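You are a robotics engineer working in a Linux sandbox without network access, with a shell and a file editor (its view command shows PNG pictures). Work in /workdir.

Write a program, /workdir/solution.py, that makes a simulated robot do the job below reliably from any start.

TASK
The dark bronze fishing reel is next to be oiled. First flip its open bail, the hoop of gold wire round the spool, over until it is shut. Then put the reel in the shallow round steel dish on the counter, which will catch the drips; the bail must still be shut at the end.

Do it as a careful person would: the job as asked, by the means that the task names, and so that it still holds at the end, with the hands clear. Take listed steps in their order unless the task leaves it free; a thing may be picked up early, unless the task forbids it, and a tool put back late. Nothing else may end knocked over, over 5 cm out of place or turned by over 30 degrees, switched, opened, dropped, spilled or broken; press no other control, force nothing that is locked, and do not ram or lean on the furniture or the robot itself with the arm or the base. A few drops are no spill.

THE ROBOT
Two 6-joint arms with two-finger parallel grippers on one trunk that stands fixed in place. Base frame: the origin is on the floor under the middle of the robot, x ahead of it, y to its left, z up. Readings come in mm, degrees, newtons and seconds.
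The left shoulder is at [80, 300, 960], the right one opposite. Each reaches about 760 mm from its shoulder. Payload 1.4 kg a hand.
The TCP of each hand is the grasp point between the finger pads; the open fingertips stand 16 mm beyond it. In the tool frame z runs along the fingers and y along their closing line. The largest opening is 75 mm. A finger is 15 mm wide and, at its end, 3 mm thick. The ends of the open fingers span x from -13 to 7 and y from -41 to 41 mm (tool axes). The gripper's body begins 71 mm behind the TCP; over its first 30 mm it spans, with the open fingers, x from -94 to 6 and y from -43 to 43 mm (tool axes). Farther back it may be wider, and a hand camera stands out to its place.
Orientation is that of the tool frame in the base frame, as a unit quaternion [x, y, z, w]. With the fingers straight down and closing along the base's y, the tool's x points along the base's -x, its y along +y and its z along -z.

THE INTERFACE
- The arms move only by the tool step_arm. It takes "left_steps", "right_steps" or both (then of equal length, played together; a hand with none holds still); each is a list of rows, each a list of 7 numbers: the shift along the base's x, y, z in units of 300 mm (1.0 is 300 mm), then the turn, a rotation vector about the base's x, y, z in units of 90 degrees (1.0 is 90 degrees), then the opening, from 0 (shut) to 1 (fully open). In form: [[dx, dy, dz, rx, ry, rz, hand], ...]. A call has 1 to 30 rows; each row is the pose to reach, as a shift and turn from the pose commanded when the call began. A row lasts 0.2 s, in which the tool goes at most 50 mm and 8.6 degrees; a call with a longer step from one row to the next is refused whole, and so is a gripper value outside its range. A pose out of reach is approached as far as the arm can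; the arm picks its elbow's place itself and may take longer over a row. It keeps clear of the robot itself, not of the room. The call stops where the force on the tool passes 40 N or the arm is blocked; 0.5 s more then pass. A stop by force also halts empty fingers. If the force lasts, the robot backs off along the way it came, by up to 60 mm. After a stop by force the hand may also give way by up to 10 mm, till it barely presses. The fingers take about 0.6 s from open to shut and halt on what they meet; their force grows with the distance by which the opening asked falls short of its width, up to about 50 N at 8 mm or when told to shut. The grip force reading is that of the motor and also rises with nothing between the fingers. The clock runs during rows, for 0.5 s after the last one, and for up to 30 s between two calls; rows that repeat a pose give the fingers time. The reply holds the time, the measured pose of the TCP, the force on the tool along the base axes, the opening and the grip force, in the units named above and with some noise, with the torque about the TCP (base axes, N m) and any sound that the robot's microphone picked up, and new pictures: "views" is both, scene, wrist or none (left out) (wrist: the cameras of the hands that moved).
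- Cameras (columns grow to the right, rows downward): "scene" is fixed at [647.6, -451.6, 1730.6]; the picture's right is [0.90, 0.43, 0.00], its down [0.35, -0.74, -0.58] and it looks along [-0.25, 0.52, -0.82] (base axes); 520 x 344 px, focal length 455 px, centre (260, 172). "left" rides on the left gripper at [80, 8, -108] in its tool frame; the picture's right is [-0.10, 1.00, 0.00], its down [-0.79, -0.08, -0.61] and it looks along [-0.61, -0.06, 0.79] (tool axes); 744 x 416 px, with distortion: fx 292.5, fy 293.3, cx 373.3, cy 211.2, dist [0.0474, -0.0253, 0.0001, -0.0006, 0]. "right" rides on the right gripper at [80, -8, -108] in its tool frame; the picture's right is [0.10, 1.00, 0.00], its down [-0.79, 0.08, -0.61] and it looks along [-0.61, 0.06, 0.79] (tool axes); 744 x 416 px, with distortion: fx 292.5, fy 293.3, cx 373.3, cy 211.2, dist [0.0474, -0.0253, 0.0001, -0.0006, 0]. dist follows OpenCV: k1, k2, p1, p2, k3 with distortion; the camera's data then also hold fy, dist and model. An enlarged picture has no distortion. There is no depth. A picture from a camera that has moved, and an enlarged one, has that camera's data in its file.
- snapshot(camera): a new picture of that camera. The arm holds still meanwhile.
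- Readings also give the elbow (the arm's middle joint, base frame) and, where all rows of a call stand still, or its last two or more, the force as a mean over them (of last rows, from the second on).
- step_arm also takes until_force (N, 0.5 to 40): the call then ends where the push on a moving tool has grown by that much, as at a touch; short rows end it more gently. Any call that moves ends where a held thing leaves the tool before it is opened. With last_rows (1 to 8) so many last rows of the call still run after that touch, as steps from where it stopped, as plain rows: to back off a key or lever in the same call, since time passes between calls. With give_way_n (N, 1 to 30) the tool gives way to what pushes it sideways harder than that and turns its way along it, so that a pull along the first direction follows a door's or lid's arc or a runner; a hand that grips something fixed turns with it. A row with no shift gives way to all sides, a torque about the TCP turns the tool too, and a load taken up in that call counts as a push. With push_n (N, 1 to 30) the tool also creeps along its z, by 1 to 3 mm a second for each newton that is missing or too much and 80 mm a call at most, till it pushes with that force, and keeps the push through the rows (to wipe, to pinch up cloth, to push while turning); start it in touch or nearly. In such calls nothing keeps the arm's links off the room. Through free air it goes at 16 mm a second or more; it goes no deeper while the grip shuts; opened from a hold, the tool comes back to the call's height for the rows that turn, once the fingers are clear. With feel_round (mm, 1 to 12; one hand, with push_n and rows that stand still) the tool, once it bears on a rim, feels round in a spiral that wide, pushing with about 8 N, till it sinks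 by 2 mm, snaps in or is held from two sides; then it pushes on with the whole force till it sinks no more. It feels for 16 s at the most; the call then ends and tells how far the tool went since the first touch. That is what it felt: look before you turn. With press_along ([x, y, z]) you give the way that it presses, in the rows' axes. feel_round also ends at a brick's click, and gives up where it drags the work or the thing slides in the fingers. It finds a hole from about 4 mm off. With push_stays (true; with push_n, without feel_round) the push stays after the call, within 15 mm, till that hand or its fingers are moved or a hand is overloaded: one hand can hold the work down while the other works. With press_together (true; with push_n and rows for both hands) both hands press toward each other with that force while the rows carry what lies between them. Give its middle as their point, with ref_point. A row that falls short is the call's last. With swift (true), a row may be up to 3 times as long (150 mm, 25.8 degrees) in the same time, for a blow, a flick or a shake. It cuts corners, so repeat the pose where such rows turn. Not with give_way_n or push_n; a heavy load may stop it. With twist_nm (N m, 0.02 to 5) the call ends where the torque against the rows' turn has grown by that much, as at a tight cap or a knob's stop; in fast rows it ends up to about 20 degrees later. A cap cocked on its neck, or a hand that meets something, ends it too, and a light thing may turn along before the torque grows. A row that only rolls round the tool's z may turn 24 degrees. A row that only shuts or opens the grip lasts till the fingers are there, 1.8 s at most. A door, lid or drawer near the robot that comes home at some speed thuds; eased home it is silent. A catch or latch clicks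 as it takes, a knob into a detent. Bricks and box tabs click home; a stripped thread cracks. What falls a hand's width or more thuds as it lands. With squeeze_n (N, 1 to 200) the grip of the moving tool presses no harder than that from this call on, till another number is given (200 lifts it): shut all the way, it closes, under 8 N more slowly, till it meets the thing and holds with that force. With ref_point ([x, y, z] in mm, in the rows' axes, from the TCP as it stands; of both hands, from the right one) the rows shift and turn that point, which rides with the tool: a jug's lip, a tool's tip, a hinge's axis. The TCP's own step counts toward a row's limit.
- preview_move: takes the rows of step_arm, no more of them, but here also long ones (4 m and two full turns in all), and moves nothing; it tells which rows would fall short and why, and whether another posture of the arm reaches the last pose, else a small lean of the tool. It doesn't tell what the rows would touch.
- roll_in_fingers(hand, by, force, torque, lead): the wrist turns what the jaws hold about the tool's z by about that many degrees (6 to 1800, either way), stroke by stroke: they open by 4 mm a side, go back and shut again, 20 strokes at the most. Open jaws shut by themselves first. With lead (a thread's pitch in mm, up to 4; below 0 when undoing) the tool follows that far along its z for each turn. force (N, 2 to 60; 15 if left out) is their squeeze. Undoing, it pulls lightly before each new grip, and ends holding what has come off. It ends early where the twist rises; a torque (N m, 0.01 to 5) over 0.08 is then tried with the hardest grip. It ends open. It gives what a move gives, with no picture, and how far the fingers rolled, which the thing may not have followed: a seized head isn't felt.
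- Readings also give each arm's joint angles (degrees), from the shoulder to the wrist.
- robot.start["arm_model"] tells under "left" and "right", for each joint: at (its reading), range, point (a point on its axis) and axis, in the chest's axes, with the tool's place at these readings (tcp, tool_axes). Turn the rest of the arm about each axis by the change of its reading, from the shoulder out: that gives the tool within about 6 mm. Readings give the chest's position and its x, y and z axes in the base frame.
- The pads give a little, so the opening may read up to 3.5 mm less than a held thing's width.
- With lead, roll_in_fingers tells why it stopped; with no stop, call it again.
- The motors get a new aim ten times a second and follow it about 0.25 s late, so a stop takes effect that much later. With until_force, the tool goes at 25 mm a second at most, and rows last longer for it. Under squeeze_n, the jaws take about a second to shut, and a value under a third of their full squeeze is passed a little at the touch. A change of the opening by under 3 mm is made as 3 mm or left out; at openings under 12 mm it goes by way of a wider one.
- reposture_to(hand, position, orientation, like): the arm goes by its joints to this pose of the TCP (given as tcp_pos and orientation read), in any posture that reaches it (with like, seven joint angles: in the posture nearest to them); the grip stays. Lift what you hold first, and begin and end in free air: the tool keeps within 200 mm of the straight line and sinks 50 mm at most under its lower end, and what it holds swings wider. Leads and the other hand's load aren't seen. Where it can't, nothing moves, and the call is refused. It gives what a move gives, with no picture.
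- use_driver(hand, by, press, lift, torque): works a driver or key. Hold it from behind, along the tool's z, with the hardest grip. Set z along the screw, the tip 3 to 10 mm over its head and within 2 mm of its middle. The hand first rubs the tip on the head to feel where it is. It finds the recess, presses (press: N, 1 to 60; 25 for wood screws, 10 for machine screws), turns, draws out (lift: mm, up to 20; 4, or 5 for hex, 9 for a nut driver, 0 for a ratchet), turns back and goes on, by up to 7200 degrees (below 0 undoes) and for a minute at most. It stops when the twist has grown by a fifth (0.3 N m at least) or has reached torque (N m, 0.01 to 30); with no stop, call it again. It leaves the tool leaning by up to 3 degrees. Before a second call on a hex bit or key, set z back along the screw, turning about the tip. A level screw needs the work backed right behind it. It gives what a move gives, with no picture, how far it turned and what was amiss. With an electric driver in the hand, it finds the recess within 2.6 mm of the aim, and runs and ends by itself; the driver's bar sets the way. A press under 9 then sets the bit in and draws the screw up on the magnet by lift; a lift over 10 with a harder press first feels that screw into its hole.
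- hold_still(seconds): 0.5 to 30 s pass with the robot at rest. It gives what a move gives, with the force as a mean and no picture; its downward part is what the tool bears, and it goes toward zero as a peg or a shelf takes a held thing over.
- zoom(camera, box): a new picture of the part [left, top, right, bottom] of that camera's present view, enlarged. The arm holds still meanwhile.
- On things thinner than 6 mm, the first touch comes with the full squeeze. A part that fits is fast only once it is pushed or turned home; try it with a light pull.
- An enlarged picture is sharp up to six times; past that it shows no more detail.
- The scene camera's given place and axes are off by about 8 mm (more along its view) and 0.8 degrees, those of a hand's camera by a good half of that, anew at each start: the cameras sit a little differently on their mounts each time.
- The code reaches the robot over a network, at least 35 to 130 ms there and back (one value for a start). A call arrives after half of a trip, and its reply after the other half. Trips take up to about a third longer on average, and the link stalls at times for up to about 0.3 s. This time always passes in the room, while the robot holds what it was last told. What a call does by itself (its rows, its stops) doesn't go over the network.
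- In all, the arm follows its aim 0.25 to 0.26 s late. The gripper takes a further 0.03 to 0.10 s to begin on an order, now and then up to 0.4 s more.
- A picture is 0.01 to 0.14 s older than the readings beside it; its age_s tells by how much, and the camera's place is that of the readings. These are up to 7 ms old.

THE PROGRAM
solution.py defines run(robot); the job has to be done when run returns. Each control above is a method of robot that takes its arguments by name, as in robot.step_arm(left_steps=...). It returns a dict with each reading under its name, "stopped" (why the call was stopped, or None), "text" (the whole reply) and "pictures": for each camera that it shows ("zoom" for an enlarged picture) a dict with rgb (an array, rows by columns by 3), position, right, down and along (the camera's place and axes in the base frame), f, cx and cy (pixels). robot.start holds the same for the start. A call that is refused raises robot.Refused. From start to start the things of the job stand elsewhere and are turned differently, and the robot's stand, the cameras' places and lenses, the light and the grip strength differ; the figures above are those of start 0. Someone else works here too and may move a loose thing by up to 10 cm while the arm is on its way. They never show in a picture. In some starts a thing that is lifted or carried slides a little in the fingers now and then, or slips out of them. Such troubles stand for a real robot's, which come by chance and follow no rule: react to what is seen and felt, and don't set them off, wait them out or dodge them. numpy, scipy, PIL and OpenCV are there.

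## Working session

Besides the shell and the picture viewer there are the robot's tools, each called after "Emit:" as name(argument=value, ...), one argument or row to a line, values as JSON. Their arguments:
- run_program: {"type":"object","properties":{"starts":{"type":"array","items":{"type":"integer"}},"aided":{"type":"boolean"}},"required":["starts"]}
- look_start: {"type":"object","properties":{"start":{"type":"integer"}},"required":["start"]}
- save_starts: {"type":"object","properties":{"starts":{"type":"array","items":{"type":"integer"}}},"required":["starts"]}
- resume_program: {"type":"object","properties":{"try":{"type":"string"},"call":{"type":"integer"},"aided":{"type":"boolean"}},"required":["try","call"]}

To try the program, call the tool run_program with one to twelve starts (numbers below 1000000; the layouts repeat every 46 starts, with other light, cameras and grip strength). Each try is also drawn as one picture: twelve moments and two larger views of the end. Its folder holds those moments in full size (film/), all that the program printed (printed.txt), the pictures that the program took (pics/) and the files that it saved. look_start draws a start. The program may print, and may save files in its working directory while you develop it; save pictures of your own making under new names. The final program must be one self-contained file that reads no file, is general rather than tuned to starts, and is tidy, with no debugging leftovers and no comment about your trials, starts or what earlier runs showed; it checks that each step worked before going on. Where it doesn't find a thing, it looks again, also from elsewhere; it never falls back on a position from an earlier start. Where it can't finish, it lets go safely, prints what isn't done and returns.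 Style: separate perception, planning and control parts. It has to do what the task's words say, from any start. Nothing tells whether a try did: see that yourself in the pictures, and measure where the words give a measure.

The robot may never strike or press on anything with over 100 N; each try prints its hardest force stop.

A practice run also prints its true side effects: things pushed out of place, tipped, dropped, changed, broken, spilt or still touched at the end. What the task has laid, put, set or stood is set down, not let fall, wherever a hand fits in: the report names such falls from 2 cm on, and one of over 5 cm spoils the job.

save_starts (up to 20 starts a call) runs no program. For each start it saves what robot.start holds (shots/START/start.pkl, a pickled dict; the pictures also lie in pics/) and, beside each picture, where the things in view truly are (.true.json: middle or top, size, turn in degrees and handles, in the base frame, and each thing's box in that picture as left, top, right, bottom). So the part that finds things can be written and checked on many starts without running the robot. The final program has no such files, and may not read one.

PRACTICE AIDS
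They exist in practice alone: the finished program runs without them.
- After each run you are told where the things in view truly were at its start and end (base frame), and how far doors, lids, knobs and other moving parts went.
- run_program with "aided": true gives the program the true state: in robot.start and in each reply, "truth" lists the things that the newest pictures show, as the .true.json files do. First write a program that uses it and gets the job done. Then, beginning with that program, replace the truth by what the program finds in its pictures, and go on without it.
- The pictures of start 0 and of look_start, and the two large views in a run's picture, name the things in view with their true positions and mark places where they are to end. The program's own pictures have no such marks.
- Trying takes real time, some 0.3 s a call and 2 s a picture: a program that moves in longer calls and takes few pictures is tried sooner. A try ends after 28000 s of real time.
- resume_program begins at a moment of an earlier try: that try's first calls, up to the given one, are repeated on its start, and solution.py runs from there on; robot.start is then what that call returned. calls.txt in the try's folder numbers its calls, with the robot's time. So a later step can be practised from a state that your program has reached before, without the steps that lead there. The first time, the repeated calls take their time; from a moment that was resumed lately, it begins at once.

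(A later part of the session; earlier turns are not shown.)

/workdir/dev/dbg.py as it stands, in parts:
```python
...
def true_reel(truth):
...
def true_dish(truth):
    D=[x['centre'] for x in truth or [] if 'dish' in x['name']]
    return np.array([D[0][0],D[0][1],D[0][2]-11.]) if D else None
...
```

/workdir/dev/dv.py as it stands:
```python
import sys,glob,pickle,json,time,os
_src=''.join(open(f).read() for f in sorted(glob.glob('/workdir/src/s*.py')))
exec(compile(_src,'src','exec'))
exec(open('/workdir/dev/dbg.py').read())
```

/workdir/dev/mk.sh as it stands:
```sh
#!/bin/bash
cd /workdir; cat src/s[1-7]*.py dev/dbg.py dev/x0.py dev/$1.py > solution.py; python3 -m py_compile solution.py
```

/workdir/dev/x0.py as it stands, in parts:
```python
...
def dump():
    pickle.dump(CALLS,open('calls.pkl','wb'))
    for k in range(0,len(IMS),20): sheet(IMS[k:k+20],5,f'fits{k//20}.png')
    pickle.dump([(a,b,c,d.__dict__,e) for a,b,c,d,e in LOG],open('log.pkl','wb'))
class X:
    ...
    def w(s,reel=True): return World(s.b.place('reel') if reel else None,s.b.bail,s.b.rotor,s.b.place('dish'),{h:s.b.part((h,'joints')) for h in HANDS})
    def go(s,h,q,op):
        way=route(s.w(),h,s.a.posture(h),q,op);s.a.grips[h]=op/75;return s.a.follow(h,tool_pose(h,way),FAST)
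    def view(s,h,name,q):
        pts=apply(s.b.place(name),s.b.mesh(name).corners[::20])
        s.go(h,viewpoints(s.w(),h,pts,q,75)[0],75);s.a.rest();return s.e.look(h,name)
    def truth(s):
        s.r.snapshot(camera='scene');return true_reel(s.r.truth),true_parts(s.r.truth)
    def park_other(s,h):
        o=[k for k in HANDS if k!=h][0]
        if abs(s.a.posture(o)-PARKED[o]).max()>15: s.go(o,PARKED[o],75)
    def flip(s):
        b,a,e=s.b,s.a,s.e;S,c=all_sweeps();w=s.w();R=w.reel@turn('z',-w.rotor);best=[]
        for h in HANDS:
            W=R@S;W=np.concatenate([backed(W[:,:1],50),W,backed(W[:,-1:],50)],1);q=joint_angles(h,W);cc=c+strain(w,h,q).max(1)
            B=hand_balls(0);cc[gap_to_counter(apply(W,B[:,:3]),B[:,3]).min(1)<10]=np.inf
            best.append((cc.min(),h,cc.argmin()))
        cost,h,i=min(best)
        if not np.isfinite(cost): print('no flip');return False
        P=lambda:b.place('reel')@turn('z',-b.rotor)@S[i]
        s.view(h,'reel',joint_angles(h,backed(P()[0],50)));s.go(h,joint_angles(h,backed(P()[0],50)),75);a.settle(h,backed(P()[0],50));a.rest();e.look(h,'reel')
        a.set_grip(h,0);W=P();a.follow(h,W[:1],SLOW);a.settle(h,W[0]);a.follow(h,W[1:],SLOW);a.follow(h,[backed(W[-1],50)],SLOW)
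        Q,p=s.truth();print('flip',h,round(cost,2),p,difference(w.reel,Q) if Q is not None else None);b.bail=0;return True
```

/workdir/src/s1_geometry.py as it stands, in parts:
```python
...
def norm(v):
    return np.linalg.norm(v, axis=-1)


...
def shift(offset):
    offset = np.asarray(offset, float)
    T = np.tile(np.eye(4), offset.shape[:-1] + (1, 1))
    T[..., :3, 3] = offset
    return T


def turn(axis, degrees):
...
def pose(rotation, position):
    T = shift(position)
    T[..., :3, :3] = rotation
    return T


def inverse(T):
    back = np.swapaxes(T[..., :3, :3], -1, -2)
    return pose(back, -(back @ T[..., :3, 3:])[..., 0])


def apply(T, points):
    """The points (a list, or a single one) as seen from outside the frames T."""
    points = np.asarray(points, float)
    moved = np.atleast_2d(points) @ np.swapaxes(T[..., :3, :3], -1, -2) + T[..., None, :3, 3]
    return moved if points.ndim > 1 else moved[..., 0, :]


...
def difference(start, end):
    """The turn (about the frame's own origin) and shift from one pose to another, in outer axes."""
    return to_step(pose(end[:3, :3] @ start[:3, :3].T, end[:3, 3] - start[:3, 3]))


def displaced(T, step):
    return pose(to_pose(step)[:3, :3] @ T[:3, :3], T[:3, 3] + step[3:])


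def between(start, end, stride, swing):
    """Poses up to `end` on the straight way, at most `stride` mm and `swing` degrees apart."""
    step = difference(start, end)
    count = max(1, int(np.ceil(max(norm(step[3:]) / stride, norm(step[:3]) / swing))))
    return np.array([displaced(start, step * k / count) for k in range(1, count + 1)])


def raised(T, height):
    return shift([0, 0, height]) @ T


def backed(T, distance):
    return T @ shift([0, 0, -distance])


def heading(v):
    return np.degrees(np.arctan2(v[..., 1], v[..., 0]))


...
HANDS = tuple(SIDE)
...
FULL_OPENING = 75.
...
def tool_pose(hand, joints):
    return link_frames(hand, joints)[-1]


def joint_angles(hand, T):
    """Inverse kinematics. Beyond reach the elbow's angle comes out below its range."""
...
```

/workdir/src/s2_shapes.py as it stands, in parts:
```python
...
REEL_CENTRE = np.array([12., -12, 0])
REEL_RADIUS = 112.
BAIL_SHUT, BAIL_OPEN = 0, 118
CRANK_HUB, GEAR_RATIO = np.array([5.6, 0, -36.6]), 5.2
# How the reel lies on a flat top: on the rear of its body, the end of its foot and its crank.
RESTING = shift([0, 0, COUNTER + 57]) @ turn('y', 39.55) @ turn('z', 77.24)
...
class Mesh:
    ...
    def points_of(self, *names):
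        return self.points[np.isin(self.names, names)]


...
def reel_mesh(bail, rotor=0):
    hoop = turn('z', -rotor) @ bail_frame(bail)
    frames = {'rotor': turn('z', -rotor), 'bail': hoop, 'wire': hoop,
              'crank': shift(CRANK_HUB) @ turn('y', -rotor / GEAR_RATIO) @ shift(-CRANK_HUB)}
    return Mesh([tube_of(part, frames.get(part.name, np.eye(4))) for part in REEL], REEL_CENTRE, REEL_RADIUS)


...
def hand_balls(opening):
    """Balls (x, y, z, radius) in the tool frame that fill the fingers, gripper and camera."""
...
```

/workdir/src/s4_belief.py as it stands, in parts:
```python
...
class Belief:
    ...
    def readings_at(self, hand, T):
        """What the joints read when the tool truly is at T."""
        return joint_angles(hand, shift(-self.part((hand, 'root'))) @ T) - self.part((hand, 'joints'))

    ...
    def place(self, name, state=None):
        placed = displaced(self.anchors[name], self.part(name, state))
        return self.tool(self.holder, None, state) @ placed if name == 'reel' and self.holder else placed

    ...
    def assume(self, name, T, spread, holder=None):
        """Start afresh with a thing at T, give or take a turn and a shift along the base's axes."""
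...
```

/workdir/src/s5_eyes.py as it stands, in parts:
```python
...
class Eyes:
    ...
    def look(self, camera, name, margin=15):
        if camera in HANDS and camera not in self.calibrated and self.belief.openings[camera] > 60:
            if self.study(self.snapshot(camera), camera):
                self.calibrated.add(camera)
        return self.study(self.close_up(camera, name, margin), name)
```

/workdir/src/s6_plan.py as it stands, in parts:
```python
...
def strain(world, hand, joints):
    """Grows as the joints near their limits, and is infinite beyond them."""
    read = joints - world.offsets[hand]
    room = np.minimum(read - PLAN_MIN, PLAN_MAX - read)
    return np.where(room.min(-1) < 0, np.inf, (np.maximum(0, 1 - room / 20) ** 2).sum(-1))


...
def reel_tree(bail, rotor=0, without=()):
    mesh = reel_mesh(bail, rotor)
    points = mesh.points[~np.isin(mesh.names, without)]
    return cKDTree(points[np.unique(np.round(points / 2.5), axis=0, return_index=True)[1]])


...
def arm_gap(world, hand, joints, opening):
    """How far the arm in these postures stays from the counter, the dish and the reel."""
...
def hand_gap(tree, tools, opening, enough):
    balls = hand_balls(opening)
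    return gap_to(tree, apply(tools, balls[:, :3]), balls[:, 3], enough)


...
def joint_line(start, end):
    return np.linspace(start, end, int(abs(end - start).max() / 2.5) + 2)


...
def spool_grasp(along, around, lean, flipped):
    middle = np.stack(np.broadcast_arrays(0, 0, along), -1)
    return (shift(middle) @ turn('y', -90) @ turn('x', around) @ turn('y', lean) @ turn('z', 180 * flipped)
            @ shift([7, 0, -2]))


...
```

```bash
cd /workdir; cat > dev/servo.py <<'E'
exec(open('/workdir/dev/dv.py').read())
C=pickle.load(open(sys.argv[1]+'/calls.pkl','rb'));H=sys.argv[2]
meas=lambda o,h:pose(Rotation.from_quat(o[h+'_orientation']).as_matrix(),o[h+'_tcp_pos'])
cmd=meas(C[0][2],H);prev=joint_angles(H,cmd)
for n,(k,kw,o) in enumerate(C):
    if H+'_steps' in kw:
        r=np.array(kw[H+'_steps'][-1]);cmd=displaced(cmd,np.r_[r[3:6]*90,r[:3]*300]);q=joint_angles(H,cmd);m=joint_angles(H,meas(o,H))
        if n<int(sys.argv[3]): print(n,'dq',(q-prev).round(1),'lag',np.round(q-m,1),'xyz',difference(cmd,meas(o,H))[3:].round(0),round(o[H+'_opening']),np.round(o[H+'_force']))
        prev=q
E
python3 dev/servo.py runs/013_start28 right 80 | sed 's/  */ /g'
```

```text
3 dq [-4. -5.1 5.1 0. 0.1 -4. ] lag [-0.1 -0.4 0.5 -0.1 0. -0.1] xyz [ 2. -0. 0.] 75 [ 3. -2. 4.]
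4 dq [ 15.2 -22.6 -14.2 -19.2 0.1 40. ] lag [ 0.4 -0.1 -0.4 -0.5 0.3 0.4] xyz [-1. -0. -4.] 75 [-0. -2. -3.]
5 dq [ 37.1 35.4 53.6 -130.3 -59.8 87.4] lag [ 0.1 0.3 0.7 -0.6 -0.4 0.3] xyz [ 3. -1. 4.] 75 [-3. -1. 2.]
9 dq [-4.3 8. 11.8 -3.7 -2.1 10.3] lag [-0.3 0.8 0.4 -0.4 -0.3 0.6] xyz [1. 1. 5.] 75 [2. 1. 1.]
10 dq [-0.4 -0. -0.2 1.2 0.1 -0.2] lag [-0.4 0.8 0.3 0.5 0.3 0.6] xyz [-2. 2. 6.] 75 [-1. 2. 2.]
11 dq [-0.1 -0. -0.1 0.9 0.6 0.1] lag [-0.4 0.7 0.1 1.7 0.6 0.2] xyz [-3. 3. 8.] 75 [-4. 1. 6.]
12 dq [-0. -0.1 -0.1 1.2 0.3 -0.4] lag [-0.5 0.6 0.1 2.5 1. -0.1] xyz [-4. 3. 9.] 75 [-1. 2. 1.]
15 dq [0. 0. 0. 0. 0. 0.] lag [-0.2 0.5 0.1 0.2 0.2 -0. ] xyz [-1. 1. 4.] 0 [-1. 0. 1.]
16 dq [ 7.5 5.5 -6.3 -2.4 7.3 1.9] lag [ 0.1 0.7 -0.4 -0.1 0.1 -0. ] xyz [-2. -1. 2.] 0 [-2. -1. 2.]
17 dq [ 0.3 0.1 -0.6 -0.1 -0.1 -0.2] lag [ 0.1 0.4 -0.6 0.1 -0.2 -0.2] xyz [-1. -1. 0.] 0 [-3. -1. 1.]
18 dq [-0.1 -0.3 -0.1 0.2 -0.3 -0.1] lag [ 0.1 0.1 -0.2 -0.4 -0.3 0.3] xyz [ 0. -1. -1.] 0 [-1. -0. -1.]
19 dq [-0. -0.2 0.4 -0.5 -0.1 0.5] lag [ 0. -0.1 0.2 -0.5 -0.2 0.2] xyz [ 1. 0. -1.] 0 [ 1. 1. -1.]
20 dq [ 2.8 4.9 -62.7 117.1 8.7 -23.7] lag [ 0.2 0.8 -0.9 0.8 0.3 -0.2] xyz [-0. -2. 2.] 0 [-9. -2. -3.]
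21 dq [-4.6 0.4 -8.2 13.5 -0.9 -6.8] lag [-0.2 0.7 -1.1 1. -0.5 -0.6] xyz [-1. 1. -1.] 0 [-7. -0. -4.]
23 dq [ 13.6 -24.1 29. -32. 32.9 16.6] lag [ 0.3 -0.6 0.2 -0.2 0.3 0.1] xyz [ 2. -1. -3.] 75 [7. 2. 3.]
26 dq [ 1.5 0.3 1.7 1.8 -0.3 2.4] lag [ 0.3 -0.3 0.6 0.2 0. 0.5] xyz [ 4. -0. 2.] 75 [3. 2. 2.]
27 dq [-0. 0.3 0.4 0.4 -0.3 0.4] lag [ 0.2 0.1 0.2 0.5 -0.2 0.4] xyz [ 3. -1. 3.] 75 [1. 0. 1.]
30 dq [ 1.9 9.2 -0. -9. 0.6 1.3] lag [ 0.2 0.6 -0.7 -0.1 0. 0.1] xyz [-2. -3. -1.] 75 [-6. -5. -1.]
31 dq [ 0. 0.5 -0.9 -0.5 0.3 -0.4] lag [ 0.1 0.5 -0.4 -0.4 -0. -0.2] xyz [-2. -2. -0.] 75 [ 2. -0. 0.]
33 dq [0. 0. 0. 0. 0. 0.] lag [ 0.1 0.4 -0.4 -0.2 0.1 -0.2] xyz [-1. -2. 0.] 57 [-3. -1. 0.]
35 dq [-0.1 -1. -8.9 9.9 0.1 -0.2] lag [ 0.2 -0.9 -1.6 -3.1 -0.6 0.1] xyz [ -9. -9. -26.] 57 [-5. -2. -7.]
39 dq [ 0.5 -1. 6.7 -11.4 0.6 1.6] lag [ 0.2 -1.8 -0.9 -3.9 -1.2 0.5] xyz [ -7. -10. -33.] 57 [ 6. 3. -1.]
40 dq [-0. -0.9 0.4 -0.5 -0.7 0.5] lag [ 0.1 -2.3 -0.7 -4.4 -1.7 0.7] xyz [ -6. -10. -38.] 57 [10. 4. -2.]
41 dq [-0.1 -0.5 0.2 -0.4 -0.5 0.2] lag [ 0. -2.4 -0.7 -4.8 -1.8 0.6] xyz [ -7. -10. -40.] 57 [ 4. 2. -4.]
42 dq [-0.1 -0.1 0. -0.3 -0.1 -0.1] lag [-0. -2.3 -0.9 -4.4 -1.8 0.6] xyz [ -7. -9. -40.] 57 [ 5. 3. -1.]
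43 dq [-0. 0.2 1.4 -1.4 0. -0.1] lag [-0. -2.1 -1.2 -4.1 -1.7 0.5] xyz [ -7. -10. -39.] 57 [ 5. 3. -2.]
45 dq [0. 0. 0. 0. 0. 0.] lag [ 0.1 -2. -0.6 -2.6 -0.6 0.3] xyz [ -4. -5. -29.] 75 [ 2. 2. -3.]
47 dq [-1.8 -7.9 -1.2 11.8 -0.1 -1.7] lag [-0.5 -0.9 -0.5 0.6 -0.6 -0.6] xyz [ 1. 4. -9.] 75 [ 1. 0. -3.]
49 dq [-2.5 4.3 -5.2 1.4 -2. -5.1] lag [-0.2 0.4 -0.4 0.6 -0.3 -0.4] xyz [-0. 1. 2.] 75 [-6. -2. -4.]
52 dq [ 0.5 0.9 3.6 1.5 -0.3 1.4] lag [ 0.2 0. 1.1 0. -0.2 0.6] xyz [ 4. -1. 8.] 75 [2. 1. 3.]
53 dq [ 0.4 -0.5 1.7 -0.8 0. 1.1] lag [ 0.4 -0.6 0.7 -0.6 -0.1 0.4] xyz [ 3. -2. -1.] 75 [4. 1. 2.]
54 dq [ 0.1 -0.6 -0.5 -0.6 0.1 -0.2] lag [ 0. -0.9 0.1 -0.6 -0.2 0. ] xyz [ 1. -1. -7.] 75 [6. 1. 1.]
55 dq [-0.3 -0.3 -0.6 0. -0.1 -0.4] lag [-0.1 -0.9 0.2 -0.7 -0.2 -0.4] xyz [ 0. 0. -8.] 75 [-1. -1. -1.]
58 dq [ 2.2 8.3 0.8 -9.6 1.4 1.4] lag [ 0.2 0.5 -0.1 -0.6 0. -0.1] xyz [-1. -2. 2.] 75 [-2. -3. -0.]
59 dq [ 0.2 1.5 -0.4 0.1 0.1 0.3] lag [ 0.2 0.4 -0.5 -0.1 0.2 0. ] xyz [-2. -2. -0.] 75 [-4. -3. -1.]
60 dq [ 0. -0.1 -0.4 0.5 0.2 0.2] lag [ 0.2 0.5 -0.9 0.5 0.4 0.2] xyz [-2. -2. -1.] 75 [-3. -3. -2.]
62 dq [0. 0. 0. 0. 0. 0.] lag [ 0. 0.4 -0.6 0.3 -0. 0.3] xyz [-1. -1. 0.] 57 [-3. -2. 0.]
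64 dq [-0.2 -0.7 -9.4 10.5 -0.3 0.3] lag [-0. -0.9 -1.8 -2.8 -1.2 0.6] xyz [ -9. -9. -28.] 57 [-6. -3. -8.]
68 dq [ 0. -1.1 7.1 -12.5 -0.8 0.3] lag [-0. -1.8 -0.6 -4.6 -1.9 0.6] xyz [ -7. -10. -34.] 57 [ 4. 2. -2.]
69 dq [-0. -0.9 0.9 -1.5 -0.7 0. ] lag [-0.1 -2.4 -0.7 -4.5 -1.9 0.7] xyz [ -7. -9. -40.] 57 [ 4. 3. -3.]
70 dq [-0. -0.6 -0.1 0.1 -0.1 -0. ] lag [-0.1 -2.4 -1. -4.2 -1.8 0.5] xyz [ -7. -8. -41.] 57 [ 5. 2. -2.]
71 dq [-0.1 0.1 1.4 -1.4 0.1 -0.1] lag [-0. -2.3 -0.9 -4.3 -1.7 0.4] xyz [ -7. -9. -39.] 57 [ 8. 6. -2.]
73 dq [0. 0. 0. 0. 0. 0.] lag [-0.2 -1.4 -0.6 -1.8 -1.5 0.5] xyz [ -2. -4. -22.] 75 [ 3. 1. -2.]
75 dq [-2.3 -7.4 -0.2 12. -1.1 -1.8] lag [-0.3 -0.9 -0.1 0.3 -0.5 -0.1] xyz [ 2. 2. -7.] 75 [-1. 0. -3.]
77 dq [-55.8 -29.7 -18.9 36. 11.5 -88.5] lag [-0.5 -0.2 -0.3 0.4 -0.1 -0.2] xyz [ 3. 1. -2.] 75 [2. 2. 1.]
```

```bash
cd /workdir; cat > dev/servo2.py <<'E'
exec(open('/workdir/dev/dv.py').read())
np.set_printoptions(precision=2)
meas=lambda o,h:pose(Rotation.from_quat(o[h+'_orientation']).as_matrix(),o[h+'_tcp_pos'])
C=pickle.load(open(sys.argv[1]+'/calls.pkl','rb'))
for H in HANDS:
  cmd=meas(C[0][2],H);truth=None
  for n,(k,kw,o) in enumerate(C):
    if H+'_steps' in kw:
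        r=np.array(kw[H+'_steps'][-1]);cmd=displaced(cmd,np.r_[r[3:6]*90,r[:3]*300])
    Q=true_reel(o.get('truth')) if k=='snapshot' else None
    if Q is not None and Q[2,3]>958.5 and 50<o[H+'_opening']<62:
        T=meas(o,H);m=joint_angles(H,T);lag=joint_angles(H,cmd)-m;p=apply(inverse(T)@Q,[4,-6,-8])
        tau=np.array([(apply(tool_pose(H,m+e*.01),p)[2]-apply(T,p)[2])/np.radians(.01)/1000 for e in np.eye(6)])
        print(H,n,round(Q[2,3]),'lever',tau,'lag',lag)
E
python3 dev/servo2.py runs/013_start28
```

```text
Traceback (most recent call last):
  File "/workdir/dev/servo2.py", line 11, in <module>
    if Q is not None and Q[2,3]>958.5 and 50<o[H+'_opening']<62:
                                             ~^^^^^^^^^^^^^^
KeyError: 'left_opening'
```

```bash
cd /workdir; sed -i "s/^    Q=true_reel(o.get('truth')) if k=='snapshot' else None/    Q=true_reel(o.get('truth')) if k=='snapshot' else None\n    if k=='snapshot': o=last\n    elif H+'_opening' in o: last=o/" dev/servo2.py; python3 dev/servo2.py runs/013_start28
```

```text
left 97 975 lever [ 0.   -0.45 -0.36 -0.11 -0.1   0.05] lag [ 0.24 -0.71 -1.67 -2.24 -1.12  0.58]
left 104 963 lever [ 0.   -0.46 -0.37 -0.12 -0.1   0.06] lag [-0.02 -0.58 -0.86 -2.98 -2.46  1.33]
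right 37 973 lever [ 0.   -0.47 -0.41 -0.16 -0.06  0.02] lag [ 0.17 -0.89 -1.5  -3.15 -0.64  0.12]
right 66 971 lever [ 0.   -0.48 -0.41 -0.15 -0.06  0.02] lag [ 0.01 -0.93 -1.76 -2.82 -1.2   0.58]
right 72 959 lever [ 0.   -0.5  -0.43 -0.18 -0.06  0.02] lag [-0.03 -2.3  -0.88 -4.32 -1.69  0.39]
```

```bash
cd /workdir; cat > src/s7_control.py <<'E'


# ======================================================================================
# Control
# ======================================================================================

FAST, CARRYING, SLOW = (32, 6), (16, 4), (7, 3)  # mm and degrees a row
LONGEST_ROW, MOST_ROWS = (48, 8.3), 30
FRICTION_LAG = np.array([.25, .55, .55, .45, .3, .35])  # degrees that a moving joint trails by
DROOP = np.array([2.9, 2.9, 2.9, 22.5, 22.5, 22.5]) / 1000  # degrees for each mm of the reel's lever


class Arms:
    """Moves the tools to true poses, allowing for joint errors, friction and the reel's weight."""

    def __init__(self, robot, belief):
        self.robot, self.belief = robot, belief
        self.note(robot.start)
        self.grips = {hand: belief.openings[hand] for hand in HANDS}
        self.commands = {hand: tool_pose(hand, belief.joints[hand]) for hand in HANDS}
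        self.bearing = dict.fromkeys(HANDS, 0.)

    def note(self, reply):
        for hand in HANDS:
            rotation = Rotation.from_quat(reply[hand + '_orientation']).as_matrix()
            self.belief.joints[hand] = joint_angles(hand, pose(rotation, reply[hand + '_tcp_pos']))
            self.belief.openings[hand] = reply[hand + '_opening']

    def posture(self, hand):
        return joint_angles(hand, self.belief.tool(hand))

    def droop(self, hand, joints):
        """How far each joint gives under the whole weight of the reel in this hand."""
        if self.belief.holder != hand:
            return np.zeros_like(joints)
        point = apply(inverse(self.belief.tool(hand)) @ self.belief.place('reel'), REEL_MASS_CENTRE)
        heights = apply(tool_pose(hand, joints[..., None, :] + np.eye(7, 6, -1) * .1), point)[..., 2]
        return DROOP * (heights[..., 1:] - heights[..., :1]) / np.radians(.1)

    def command(self, hand, aims, **options):
        """Send the motors through these poses; tells whether the arm got through."""
        rows = [self.commands[hand]]
        for target in aims:
            rows += list(between(rows[-1], target, *LONGEST_ROW))
        grip = float(np.clip(self.grips[hand] / FULL_OPENING, 0, 1))
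        for first in range(1, len(rows), MOST_ROWS):
            batch = rows[first:first + MOST_ROWS]
            steps = [difference(self.commands[hand], row) for row in batch]
            steps = [[*map(float, step[3:] / 300), *map(float, step[:3] / 90), grip] for step in steps]
            reply = self.robot.step_arm(**{hand + '_steps': steps}, **options)
            self.note(reply)
            if reply['stopped'] or 'out of reach' in reply['text']:
                joints = self.belief.joints[hand]
                self.commands[hand] = tool_pose(hand, joints + self.bearing[hand] * self.droop(hand, joints))
                return False
            self.commands[hand] = batch[-1]
        return True

    def follow(self, hand, way, pace, bearing=None):
        """Move the tool through true poses, ending with this share of the reel's weight borne."""
        joints = self.belief.joints[hand]
        rows = [tool_pose(hand, joints)]
        targets = tool_pose(hand, self.belief.readings_at(hand, np.asarray(way)))
        for target, following in zip(targets, [*targets[1:], None]):
            if following is None or len(between(rows[-1], following, *pace)) > 1:
                rows += list(between(rows[-1], target, *pace))
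        rows = joint_angles(hand, np.array(rows))
        bearing = self.bearing[hand] if bearing is None else bearing
        droops = np.linspace(self.bearing[hand], bearing, len(rows))[:, None] * self.droop(hand, rows)
        lags = [joint_angles(hand, self.commands[hand]) - joints - droops[0]]
        for step in np.diff(rows, axis=0):
            lags.append(lags[-1] + (FRICTION_LAG * np.sign(step) - lags[-1]) * np.minimum(1, abs(step) / 2))
        self.bearing[hand] = bearing
        return self.command(hand, tool_pose(hand, rows + droops + lags)[1:])

    def settle(self, hand, target, tolerance=1.3):
        """Make up for what the tool still lags until it stands at the target."""
        for _ in range(3):
            miss = difference(self.belief.tool(hand), target)
            if max(norm(miss[3:]), norm(miss[:3])) < tolerance:
                break
            if not self.follow(hand, [target], SLOW):
                return False
        return True

    def go_limp(self, hand, pressing=0.):
        """Aim the motors at where the tool is (or that much lower), so that it carries nothing."""
        self.bearing[hand] = 0.
        target = raised(tool_pose(hand, self.belief.joints[hand]), -pressing)
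        return self.command(hand, between(self.commands[hand], target, *SLOW))

    def set_grip(self, hand, opening, **options):
        self.grips[hand] = opening
        self.command(hand, [self.commands[hand]] * 2, **options)

    def rest(self, seconds=.5):
        self.note(self.robot.hold_still(seconds=seconds))
E
python3 - <<'E'
def sub(f,a,b):
    s=open(f).read();assert a in s,(f,a);open(f,'w').write(s.replace(a,b))
sub('src/s2_shapes.py',"REEL_RADIUS = 112.\n","REEL_RADIUS = 112.\nREEL_MASS_CENTRE = np.array([4., -6, -7])\n")
sub('dev/x0.py',"s.a.grips[h]=op/75","s.a.grips[h]=op")
sub('dev/x0.py',"B=hand_balls(0);cc[","cc[np.min([arm_gap(w,h,q[:,0],75),arm_gap(w,h,q[:,1],0)+5],0)<8]=np.inf\n            B=hand_balls(0);cc[")
E
cat > dev/x2.py <<'E'
OFFS=[(0,10),(-6,18),(-10,24),(-16,24),(-10,29),(-20,15)]
def lows(Q,D,ro=0):
    m=reel_mesh(0,ro);return {k:round(apply(Q,m.points_of(*v))[:,2].min()-900,1) for k,v in dict(body=['body'],foot=['foot']).items()}|{'grip':round(apply(Q,m.points_of('crank')[m.points_of('crank')[:,1]<-70])[:,2].min()-900,1)}
def run(robot):
  try:
    x=X(robot);b,a,e=x.b,x.a,x.e;D0=true_dish(robot.start['truth'])
    if not x.flip(): return
    h='right';x.park_other(h)
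    for off in OFFS:
        Q=b.place('reel');w=x.w();best=[]
        for args in itertools.product([48],[0,180],[-90,-75,-60],[0,1]):
            G=spool_grasp(*args)
            if hand_gap(reel_tree(0),G,75,10)<3.5: continue
            for psi in range(0,360,15):
                Qt=shift([*w.dish[:2,3],2])@turn('z',psi)@shift([-off[0],-off[1],0])@RESTING
                c=strain(w,h,joint_angles(h,np.array([Q@G,backed(Q@G,60),raised(Q@G,40),Qt@G,backed(Qt@G,60),raised(Qt@G,40)]))).sum()+abs(args[2]+90)/50+abs((heading(Q[:3,2])-psi+180)%360-180)/200
                best.append((c,args,psi))
        c,args,psi=min(best);G=spool_grasp(*args);Qt=lambda:shift([*b.place('dish')[:2,3],3])@turn('z',psi)@shift([-off[0],-off[1],0])@RESTING
        if off==OFFS[0]:
            x.view(h,'dish',joint_angles(h,backed(Qt()@G,60)));x.view(h,'dish',joint_angles(h,raised(Qt()@G,60)))
        x.view(h,'reel',joint_angles(h,backed(Q@G,60)))
        x.go(h,joint_angles(h,backed(b.place('reel')@G,60)),75);a.rest();e.look(h,'reel')
        Q=b.place('reel');T=Q@G;a.follow(h,[backed(T,25)],SLOW);d0=difference(backed(T,25),b.tool(h))[3:];a.settle(h,backed(T,25));a.follow(h,[T],SLOW);d1=difference(T,b.tool(h))[3:];a.settle(h,T)
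        a.set_grip(h,0);b.assume('reel',Q,(4,4,4,2,2,2),h)
        a.follow(h,[raised(T,3)],SLOW,1.);a.follow(h,[raised(T,40)],SLOW);d2=difference(raised(T,40),b.tool(h))[3:]
        tool=lambda dz:raised(Qt(),dz)@inverse(b.place('reel'))@b.tool(h)
        a.follow(h,tool_pose(h,joint_line(a.posture(h),joint_angles(h,tool(40)))),CARRYING);a.settle(h,tool(40));a.rest()
        s1=e.look(h,'reel');s2=e.look(h,'dish')
        a.follow(h,[tool(12)],SLOW);a.settle(h,tool(12));T=tool(0);a.follow(h,[T],SLOW);d3=difference(T,b.tool(h))
        a.go_limp(h,5);d4=difference(T,b.tool(h));a.go_limp(h);d5=difference(T,b.tool(h));a.set_grip(h,75);d6=difference(T,b.tool(h))
        Qe=b.place('reel');b.assume('reel',Qt(),(4,4,4,3,3,3));a.follow(h,[backed(b.tool(h),60)],SLOW);a.rest(1)
        Q5,p=x.truth();D=true_dish(x.r.truth);b.rotor=round(p.get('ro',b.rotor))
        F=shift(Q5[:3,3])@turn('z',heading(Q5[:3,2]))
        print(off,args,psi,s1,s2,'track',d0,d1,d2,'down',d3,d4,d6,'\n   got',apply(inverse(F),D)[:2],'tilt',difference(RESTING,inverse(turn('z',heading(Q5[:3,2])))@Q5)[[0,1,5]],lows(Q5,D,b.rotor),b.rotor,'dish',D-D0)
        b.assume('reel',Q5,(2,2,3,3,3,2))
  finally: dump()
E
dev/mk.sh x2
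```

```text
(no output)
```

Emit:
run_program(
  starts=[28],
  aided=true,
)

```text
start 28: the program crashed; ended at 8 s after 4 calls; force stops 0; side effects: none; picture: runs/014_start28/film.png
truly, at the start (base frame, mm): bronze reel bail middle [418.0, 10.0, 987.0], turned to 118.0 degrees (shut 0.0, open 118.0); bronze reel middle [489.0, -6.0, 949.0], turned 32.0 degrees; parts dish middle [506.0, -229.0, 911.0], turned -18.0 degrees; bronze reel anti-reverse switch middle [456.0, 51.0, 944.0], turned to -22.0 degrees (shut -22.0, open 22.0); bronze reel rotor middle [459.0, 19.0, 960.0], turned to -1.7 degrees (shut 0.0, open 360.0); bronze reel spool middle [448.0, 7.0, 980.0], turned 32.0 degrees; bronze reel drag knob middle [435.0, -7.0, 1002.0], turned 32.0 degrees; bronze reel crank middle [438.0, 8.0, 917.0], turned to -0.3 degrees (shut 0.0, open 360.0); bronze reel grip middle [392.0, -21.0, 917.0], turned to 1.9 degrees (shut 0.0, open 360.0)
truly, at the end (base frame, mm): bronze reel bail middle [418.0, 10.0, 987.0], turned to 118.0 degrees (shut 0.0, open 118.0); bronze reel middle [489.0, -6.0, 949.0], turned 32.0 degrees; parts dish middle [506.0, -229.0, 911.0], turned -18.0 degrees
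truly, parts that move: bronze reel bail turns from 0 (shut) to 118 (open) degrees: 118 at the start, 118 to 118 on the way, 118 at the end; bronze reel anti-reverse switch turns from -22 (shut) to 22 (open) degrees: -22 at the start, -22 to -22 on the way, -22 at the end; bronze reel rotor turns from 0 (shut) to 360 (open) degrees: -1.7 at the start, -1.7 to -1.7 on the way, -1.7 at the end; bronze reel crank turns from 0 (shut) to 360 (open) degrees: -0.3 at the start, -0.3 to -0.3 on the way, -0.3 at the end; bronze reel grip turns from 0 (shut) to 360 (open) degrees: 1.9 at the start, 1.9 to 1.9 on the way, 1.9 at the end
Traceback (most recent call last):
  File "solution.py", line 1130, in run
    if not x.flip(): return
           ~~~~~~^^
  File "solution.py", line 1121, in flip
    s.view(h,'reel',joint_angles(h,backed(P()[0],50)));s.go(h,joint_angles(h,backed(P()[0],50)),75);a.settle(h,backed(P()[0],50));a.rest();e.look(h,'reel')
    ~~~~~~^^^^^^^^^^^^^^^^^^^^^^^^^^^^^^^^^^^^^^^^^^^^
  File "solution.py", line 1105, in view
    s.go(h,viewpoints(s.w(),h,pts,q,75)[0],75);s.a.rest();return s.e.look(h,name)
    ~~~~^^^^^^^^^^^^^^^^^^^^^^^^^^^^^^^^^^^^^^
  File "solution.py", line 1102, in go
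    way=route(s.w(),h,s.a.posture(h),q,op);s.a.grips[h]=op;return s.a.follow(h,tool_pose(h,way),FAST)
                                                                               ~~~~~~~~~^^^^^^^
  File "solution.py", line 141, in tool_pose
    return link_frames(hand, joints)[-1]
           ~~~~~~~~~~~^^^^^^^^^^^^^^
  File "solution.py", line 131, in link_frames
    q = np.moveaxis(np.asarray(joints, float), -1, 0)
numpy.exceptions.AxisError: source: axis -1 is out of bounds for array of dimension 0
```

```bash
cd /workdir; ls; ls src dev; wc -l src/*.py dev/*.py; cat src/s1_geometry.py
```

```text
__pycache__
dev
pics
runs
shots
solution.py
src
start0
viz
dev:
bundle.py
dbg.py
dv.py
e1.py
e2.py
e3.py
err.py
errfit.py
fing.py
fit0.pkl
fit1.pkl
frame.py
g.py
lay.py
lib.py
mk.sh
model0.py
model1.py
mont.py
rect.py
servo.py
servo2.py
sheet.py
t1.py
t2.py
top.py
vis.py
x0.py
x1.py
x2.py

src:
s1_geometry.py
s2_shapes.py
s3_vision.py
s4_belief.py
s5_eyes.py
s6_plan.py
s7_control.py
   159 src/s1_geometry.py
   212 src/s2_shapes.py
   200 src/s3_vision.py
   105 src/s4_belief.py
   106 src/s5_eyes.py
   155 src/s6_plan.py
    97 src/s7_control.py
    62 dev/bundle.py
    34 dev/dbg.py
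     4 dev/dv.py
    17 dev/e1.py
    22 dev/e2.py
    33 dev/e3.py
    24 dev/err.py
    39 dev/errfit.py
    69 dev/fing.py
    35 dev/frame.py
    15 dev/g.py
    13 dev/lay.py
    93 dev/lib.py
    21 dev/model0.py
    21 dev/model1.py
    15 dev/mont.py
    17 dev/rect.py
     9 dev/servo.py
    16 dev/servo2.py
    10 dev/sheet.py
    21 dev/t1.py
    21 dev/t2.py
     9 dev/top.py
   155 dev/vis.py
    55 dev/x0.py
    25 dev/x1.py
    36 dev/x2.py
  1925 total
"""Flip the bail of the bronze fishing reel shut, then set the reel in the steel dish.

Units are millimetres and degrees. Poses are 4x4 matrices, stacked along leading axes
where many are handled at once. The file has five parts: geometry, the shapes of the
things, perception, planning, and control with the job itself at the end.
"""
import functools
import itertools
from collections import namedtuple

import cv2
import numpy as np
from scipy import fft, ndimage
from scipy.spatial import ConvexHull, cKDTree
from scipy.spatial.transform import Rotation

# ======================================================================================
# Geometry and kinematics
# ======================================================================================


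def norm(v):
    return np.linalg.norm(v, axis=-1)


def unit(v):
    v = np.asarray(v, float)
    return v / (norm(v)[..., None] + 1e-12)


def shift(offset):
    offset = np.asarray(offset, float)
    T = np.tile(np.eye(4), offset.shape[:-1] + (1, 1))
    T[..., :3, 3] = offset
    return T


def turn(axis, degrees):
    i = 'xyz'.index(axis)
    j, k = (i + 1) % 3, (i + 2) % 3
    angle = np.radians(degrees)
    T = np.tile(np.eye(4), np.shape(angle) + (1, 1))
    T[..., j, j] = T[..., k, k] = np.cos(angle)
    T[..., k, j], T[..., j, k] = np.sin(angle), -np.sin(angle)
    return T


def pose(rotation, position):
    T = shift(position)
    T[..., :3, :3] = rotation
    return T


def inverse(T):
    back = np.swapaxes(T[..., :3, :3], -1, -2)
    return pose(back, -(back @ T[..., :3, 3:])[..., 0])


def apply(T, points):
    """The points (a list, or a single one) as seen from outside the frames T."""
    points = np.asarray(points, float)
    moved = np.atleast_2d(points) @ np.swapaxes(T[..., :3, :3], -1, -2) + T[..., None, :3, 3]
    return moved if points.ndim > 1 else moved[..., 0, :]


def aim(along, x_hint=(1, 0, 0)):
    """The turn whose z axis is `along` and whose x axis is nearest to the hint."""
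    z = unit(along)
    y = unit(np.cross(z, x_hint))
    return pose(np.stack([np.cross(y, z), y, z], -1), np.zeros_like(z))


def to_pose(step):
    """A rotation vector and a shift, six numbers in all, as a pose."""
    return pose(Rotation.from_rotvec(step[:3], degrees=True).as_matrix(), step[3:])


def to_step(T):
    return np.r_[Rotation.from_matrix(T[:3, :3]).as_rotvec(degrees=True), T[:3, 3]]


def difference(start, end):
    """The turn (about the frame's own origin) and shift from one pose to another, in outer axes."""
    return to_step(pose(end[:3, :3] @ start[:3, :3].T, end[:3, 3] - start[:3, 3]))


def displaced(T, step):
    return pose(to_pose(step)[:3, :3] @ T[:3, :3], T[:3, 3] + step[3:])


def between(start, end, stride, swing):
    """Poses up to `end` on the straight way, at most `stride` mm and `swing` degrees apart."""
    step = difference(start, end)
    count = max(1, int(np.ceil(max(norm(step[3:]) / stride, norm(step[:3]) / swing))))
    return np.array([displaced(start, step * k / count) for k in range(1, count + 1)])


def raised(T, height):
    return shift([0, 0, height]) @ T


def backed(T, distance):
    return T @ shift([0, 0, -distance])


def heading(v):
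    return np.degrees(np.arctan2(v[..., 1], v[..., 0]))


def angle_between(a, b):
    return np.degrees(np.arccos(np.clip((unit(a) * unit(b)).sum(-1), -1, 1)))


SIDE = {'left': 1, 'right': -1}
HANDS = tuple(SIDE)
ARM_ROOT = {hand: np.array([60., 300 * side, 960]) for hand, side in SIDE.items()}
SHOULDER_OFFSET, UPPER_ARM, WRIST_LINK = 20., 264., 74.
FOREARM = np.array([-60., 0, 245])
WRIST_TO_TCP = np.array([44., 0, 166.3])
JOINT_MIN = np.array([-148., -88, 2, -88, -88, -118])
JOINT_MAX = np.array([148., 118, 175, 88, 88, 118])
FULL_OPENING = 75.
CAMERA_MOUNT = {
    hand: shift([80, 7.85 * side, -107.8])
    @ aim([-.6092, -.0595 * side, .7908], [-.0977 * side, .9952, 0])
    for hand, side in SIDE.items()}


def link_frames(hand, joints):
    """Frames at the shoulder, the elbow, the forearm's end, the wrist and the TCP."""
    q = np.moveaxis(np.asarray(joints, float), -1, 0)
    shoulder = shift(ARM_ROOT[hand]) @ turn('z', q[0]) @ shift([SHOULDER_OFFSET, 0, 0])
    elbow = shoulder @ turn('y', q[1]) @ shift([0, 0, UPPER_ARM])
    forearm = elbow @ turn('y', q[2]) @ shift(FOREARM)
    wrist = forearm @ turn('y', q[3]) @ shift([0, 0, WRIST_LINK])
    tcp = wrist @ turn('x', q[4]) @ turn('z', q[5]) @ shift(WRIST_TO_TCP)
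    return shoulder, elbow, forearm, wrist, tcp


def tool_pose(hand, joints):
    return link_frames(hand, joints)[-1]


def joint_angles(hand, T):
    """Inverse kinematics. Beyond reach the elbow's angle comes out below its range."""
    wrist = T[..., :3, 3] - T[..., :3, :3] @ WRIST_TO_TCP - ARM_ROOT[hand]
    yaw = heading(wrist)
    M = turn('z', -yaw) @ T
    pitch = np.arctan2(M[..., 0, 2], M[..., 2, 2]) % (2 * np.pi)
    out = norm(wrist[..., :2]) - SHOULDER_OFFSET - WRIST_LINK * np.sin(pitch)
    up = wrist[..., 2] - WRIST_LINK * np.cos(pitch)
    forearm = norm(FOREARM)
    cosine = (out ** 2 + up ** 2 - UPPER_ARM ** 2 - forearm ** 2) / (2 * UPPER_ARM * forearm)
    bend = np.where(cosine < 1, np.arccos(np.clip(cosine, -1, 1)), -.3)
    lift = np.arctan2(out, up) - np.arctan2(forearm * np.sin(bend), UPPER_ARM + forearm * np.cos(bend))
    elbow = bend + np.arctan2(-FOREARM[0], FOREARM[2])
    swing = np.arcsin(np.clip(-M[..., 1, 2], -1, 1))
    roll = np.arctan2(M[..., 1, 0], M[..., 1, 1])
    return np.degrees(np.stack([np.radians(yaw), lift, elbow, pitch - lift - elbow, swing, roll], -1))
```

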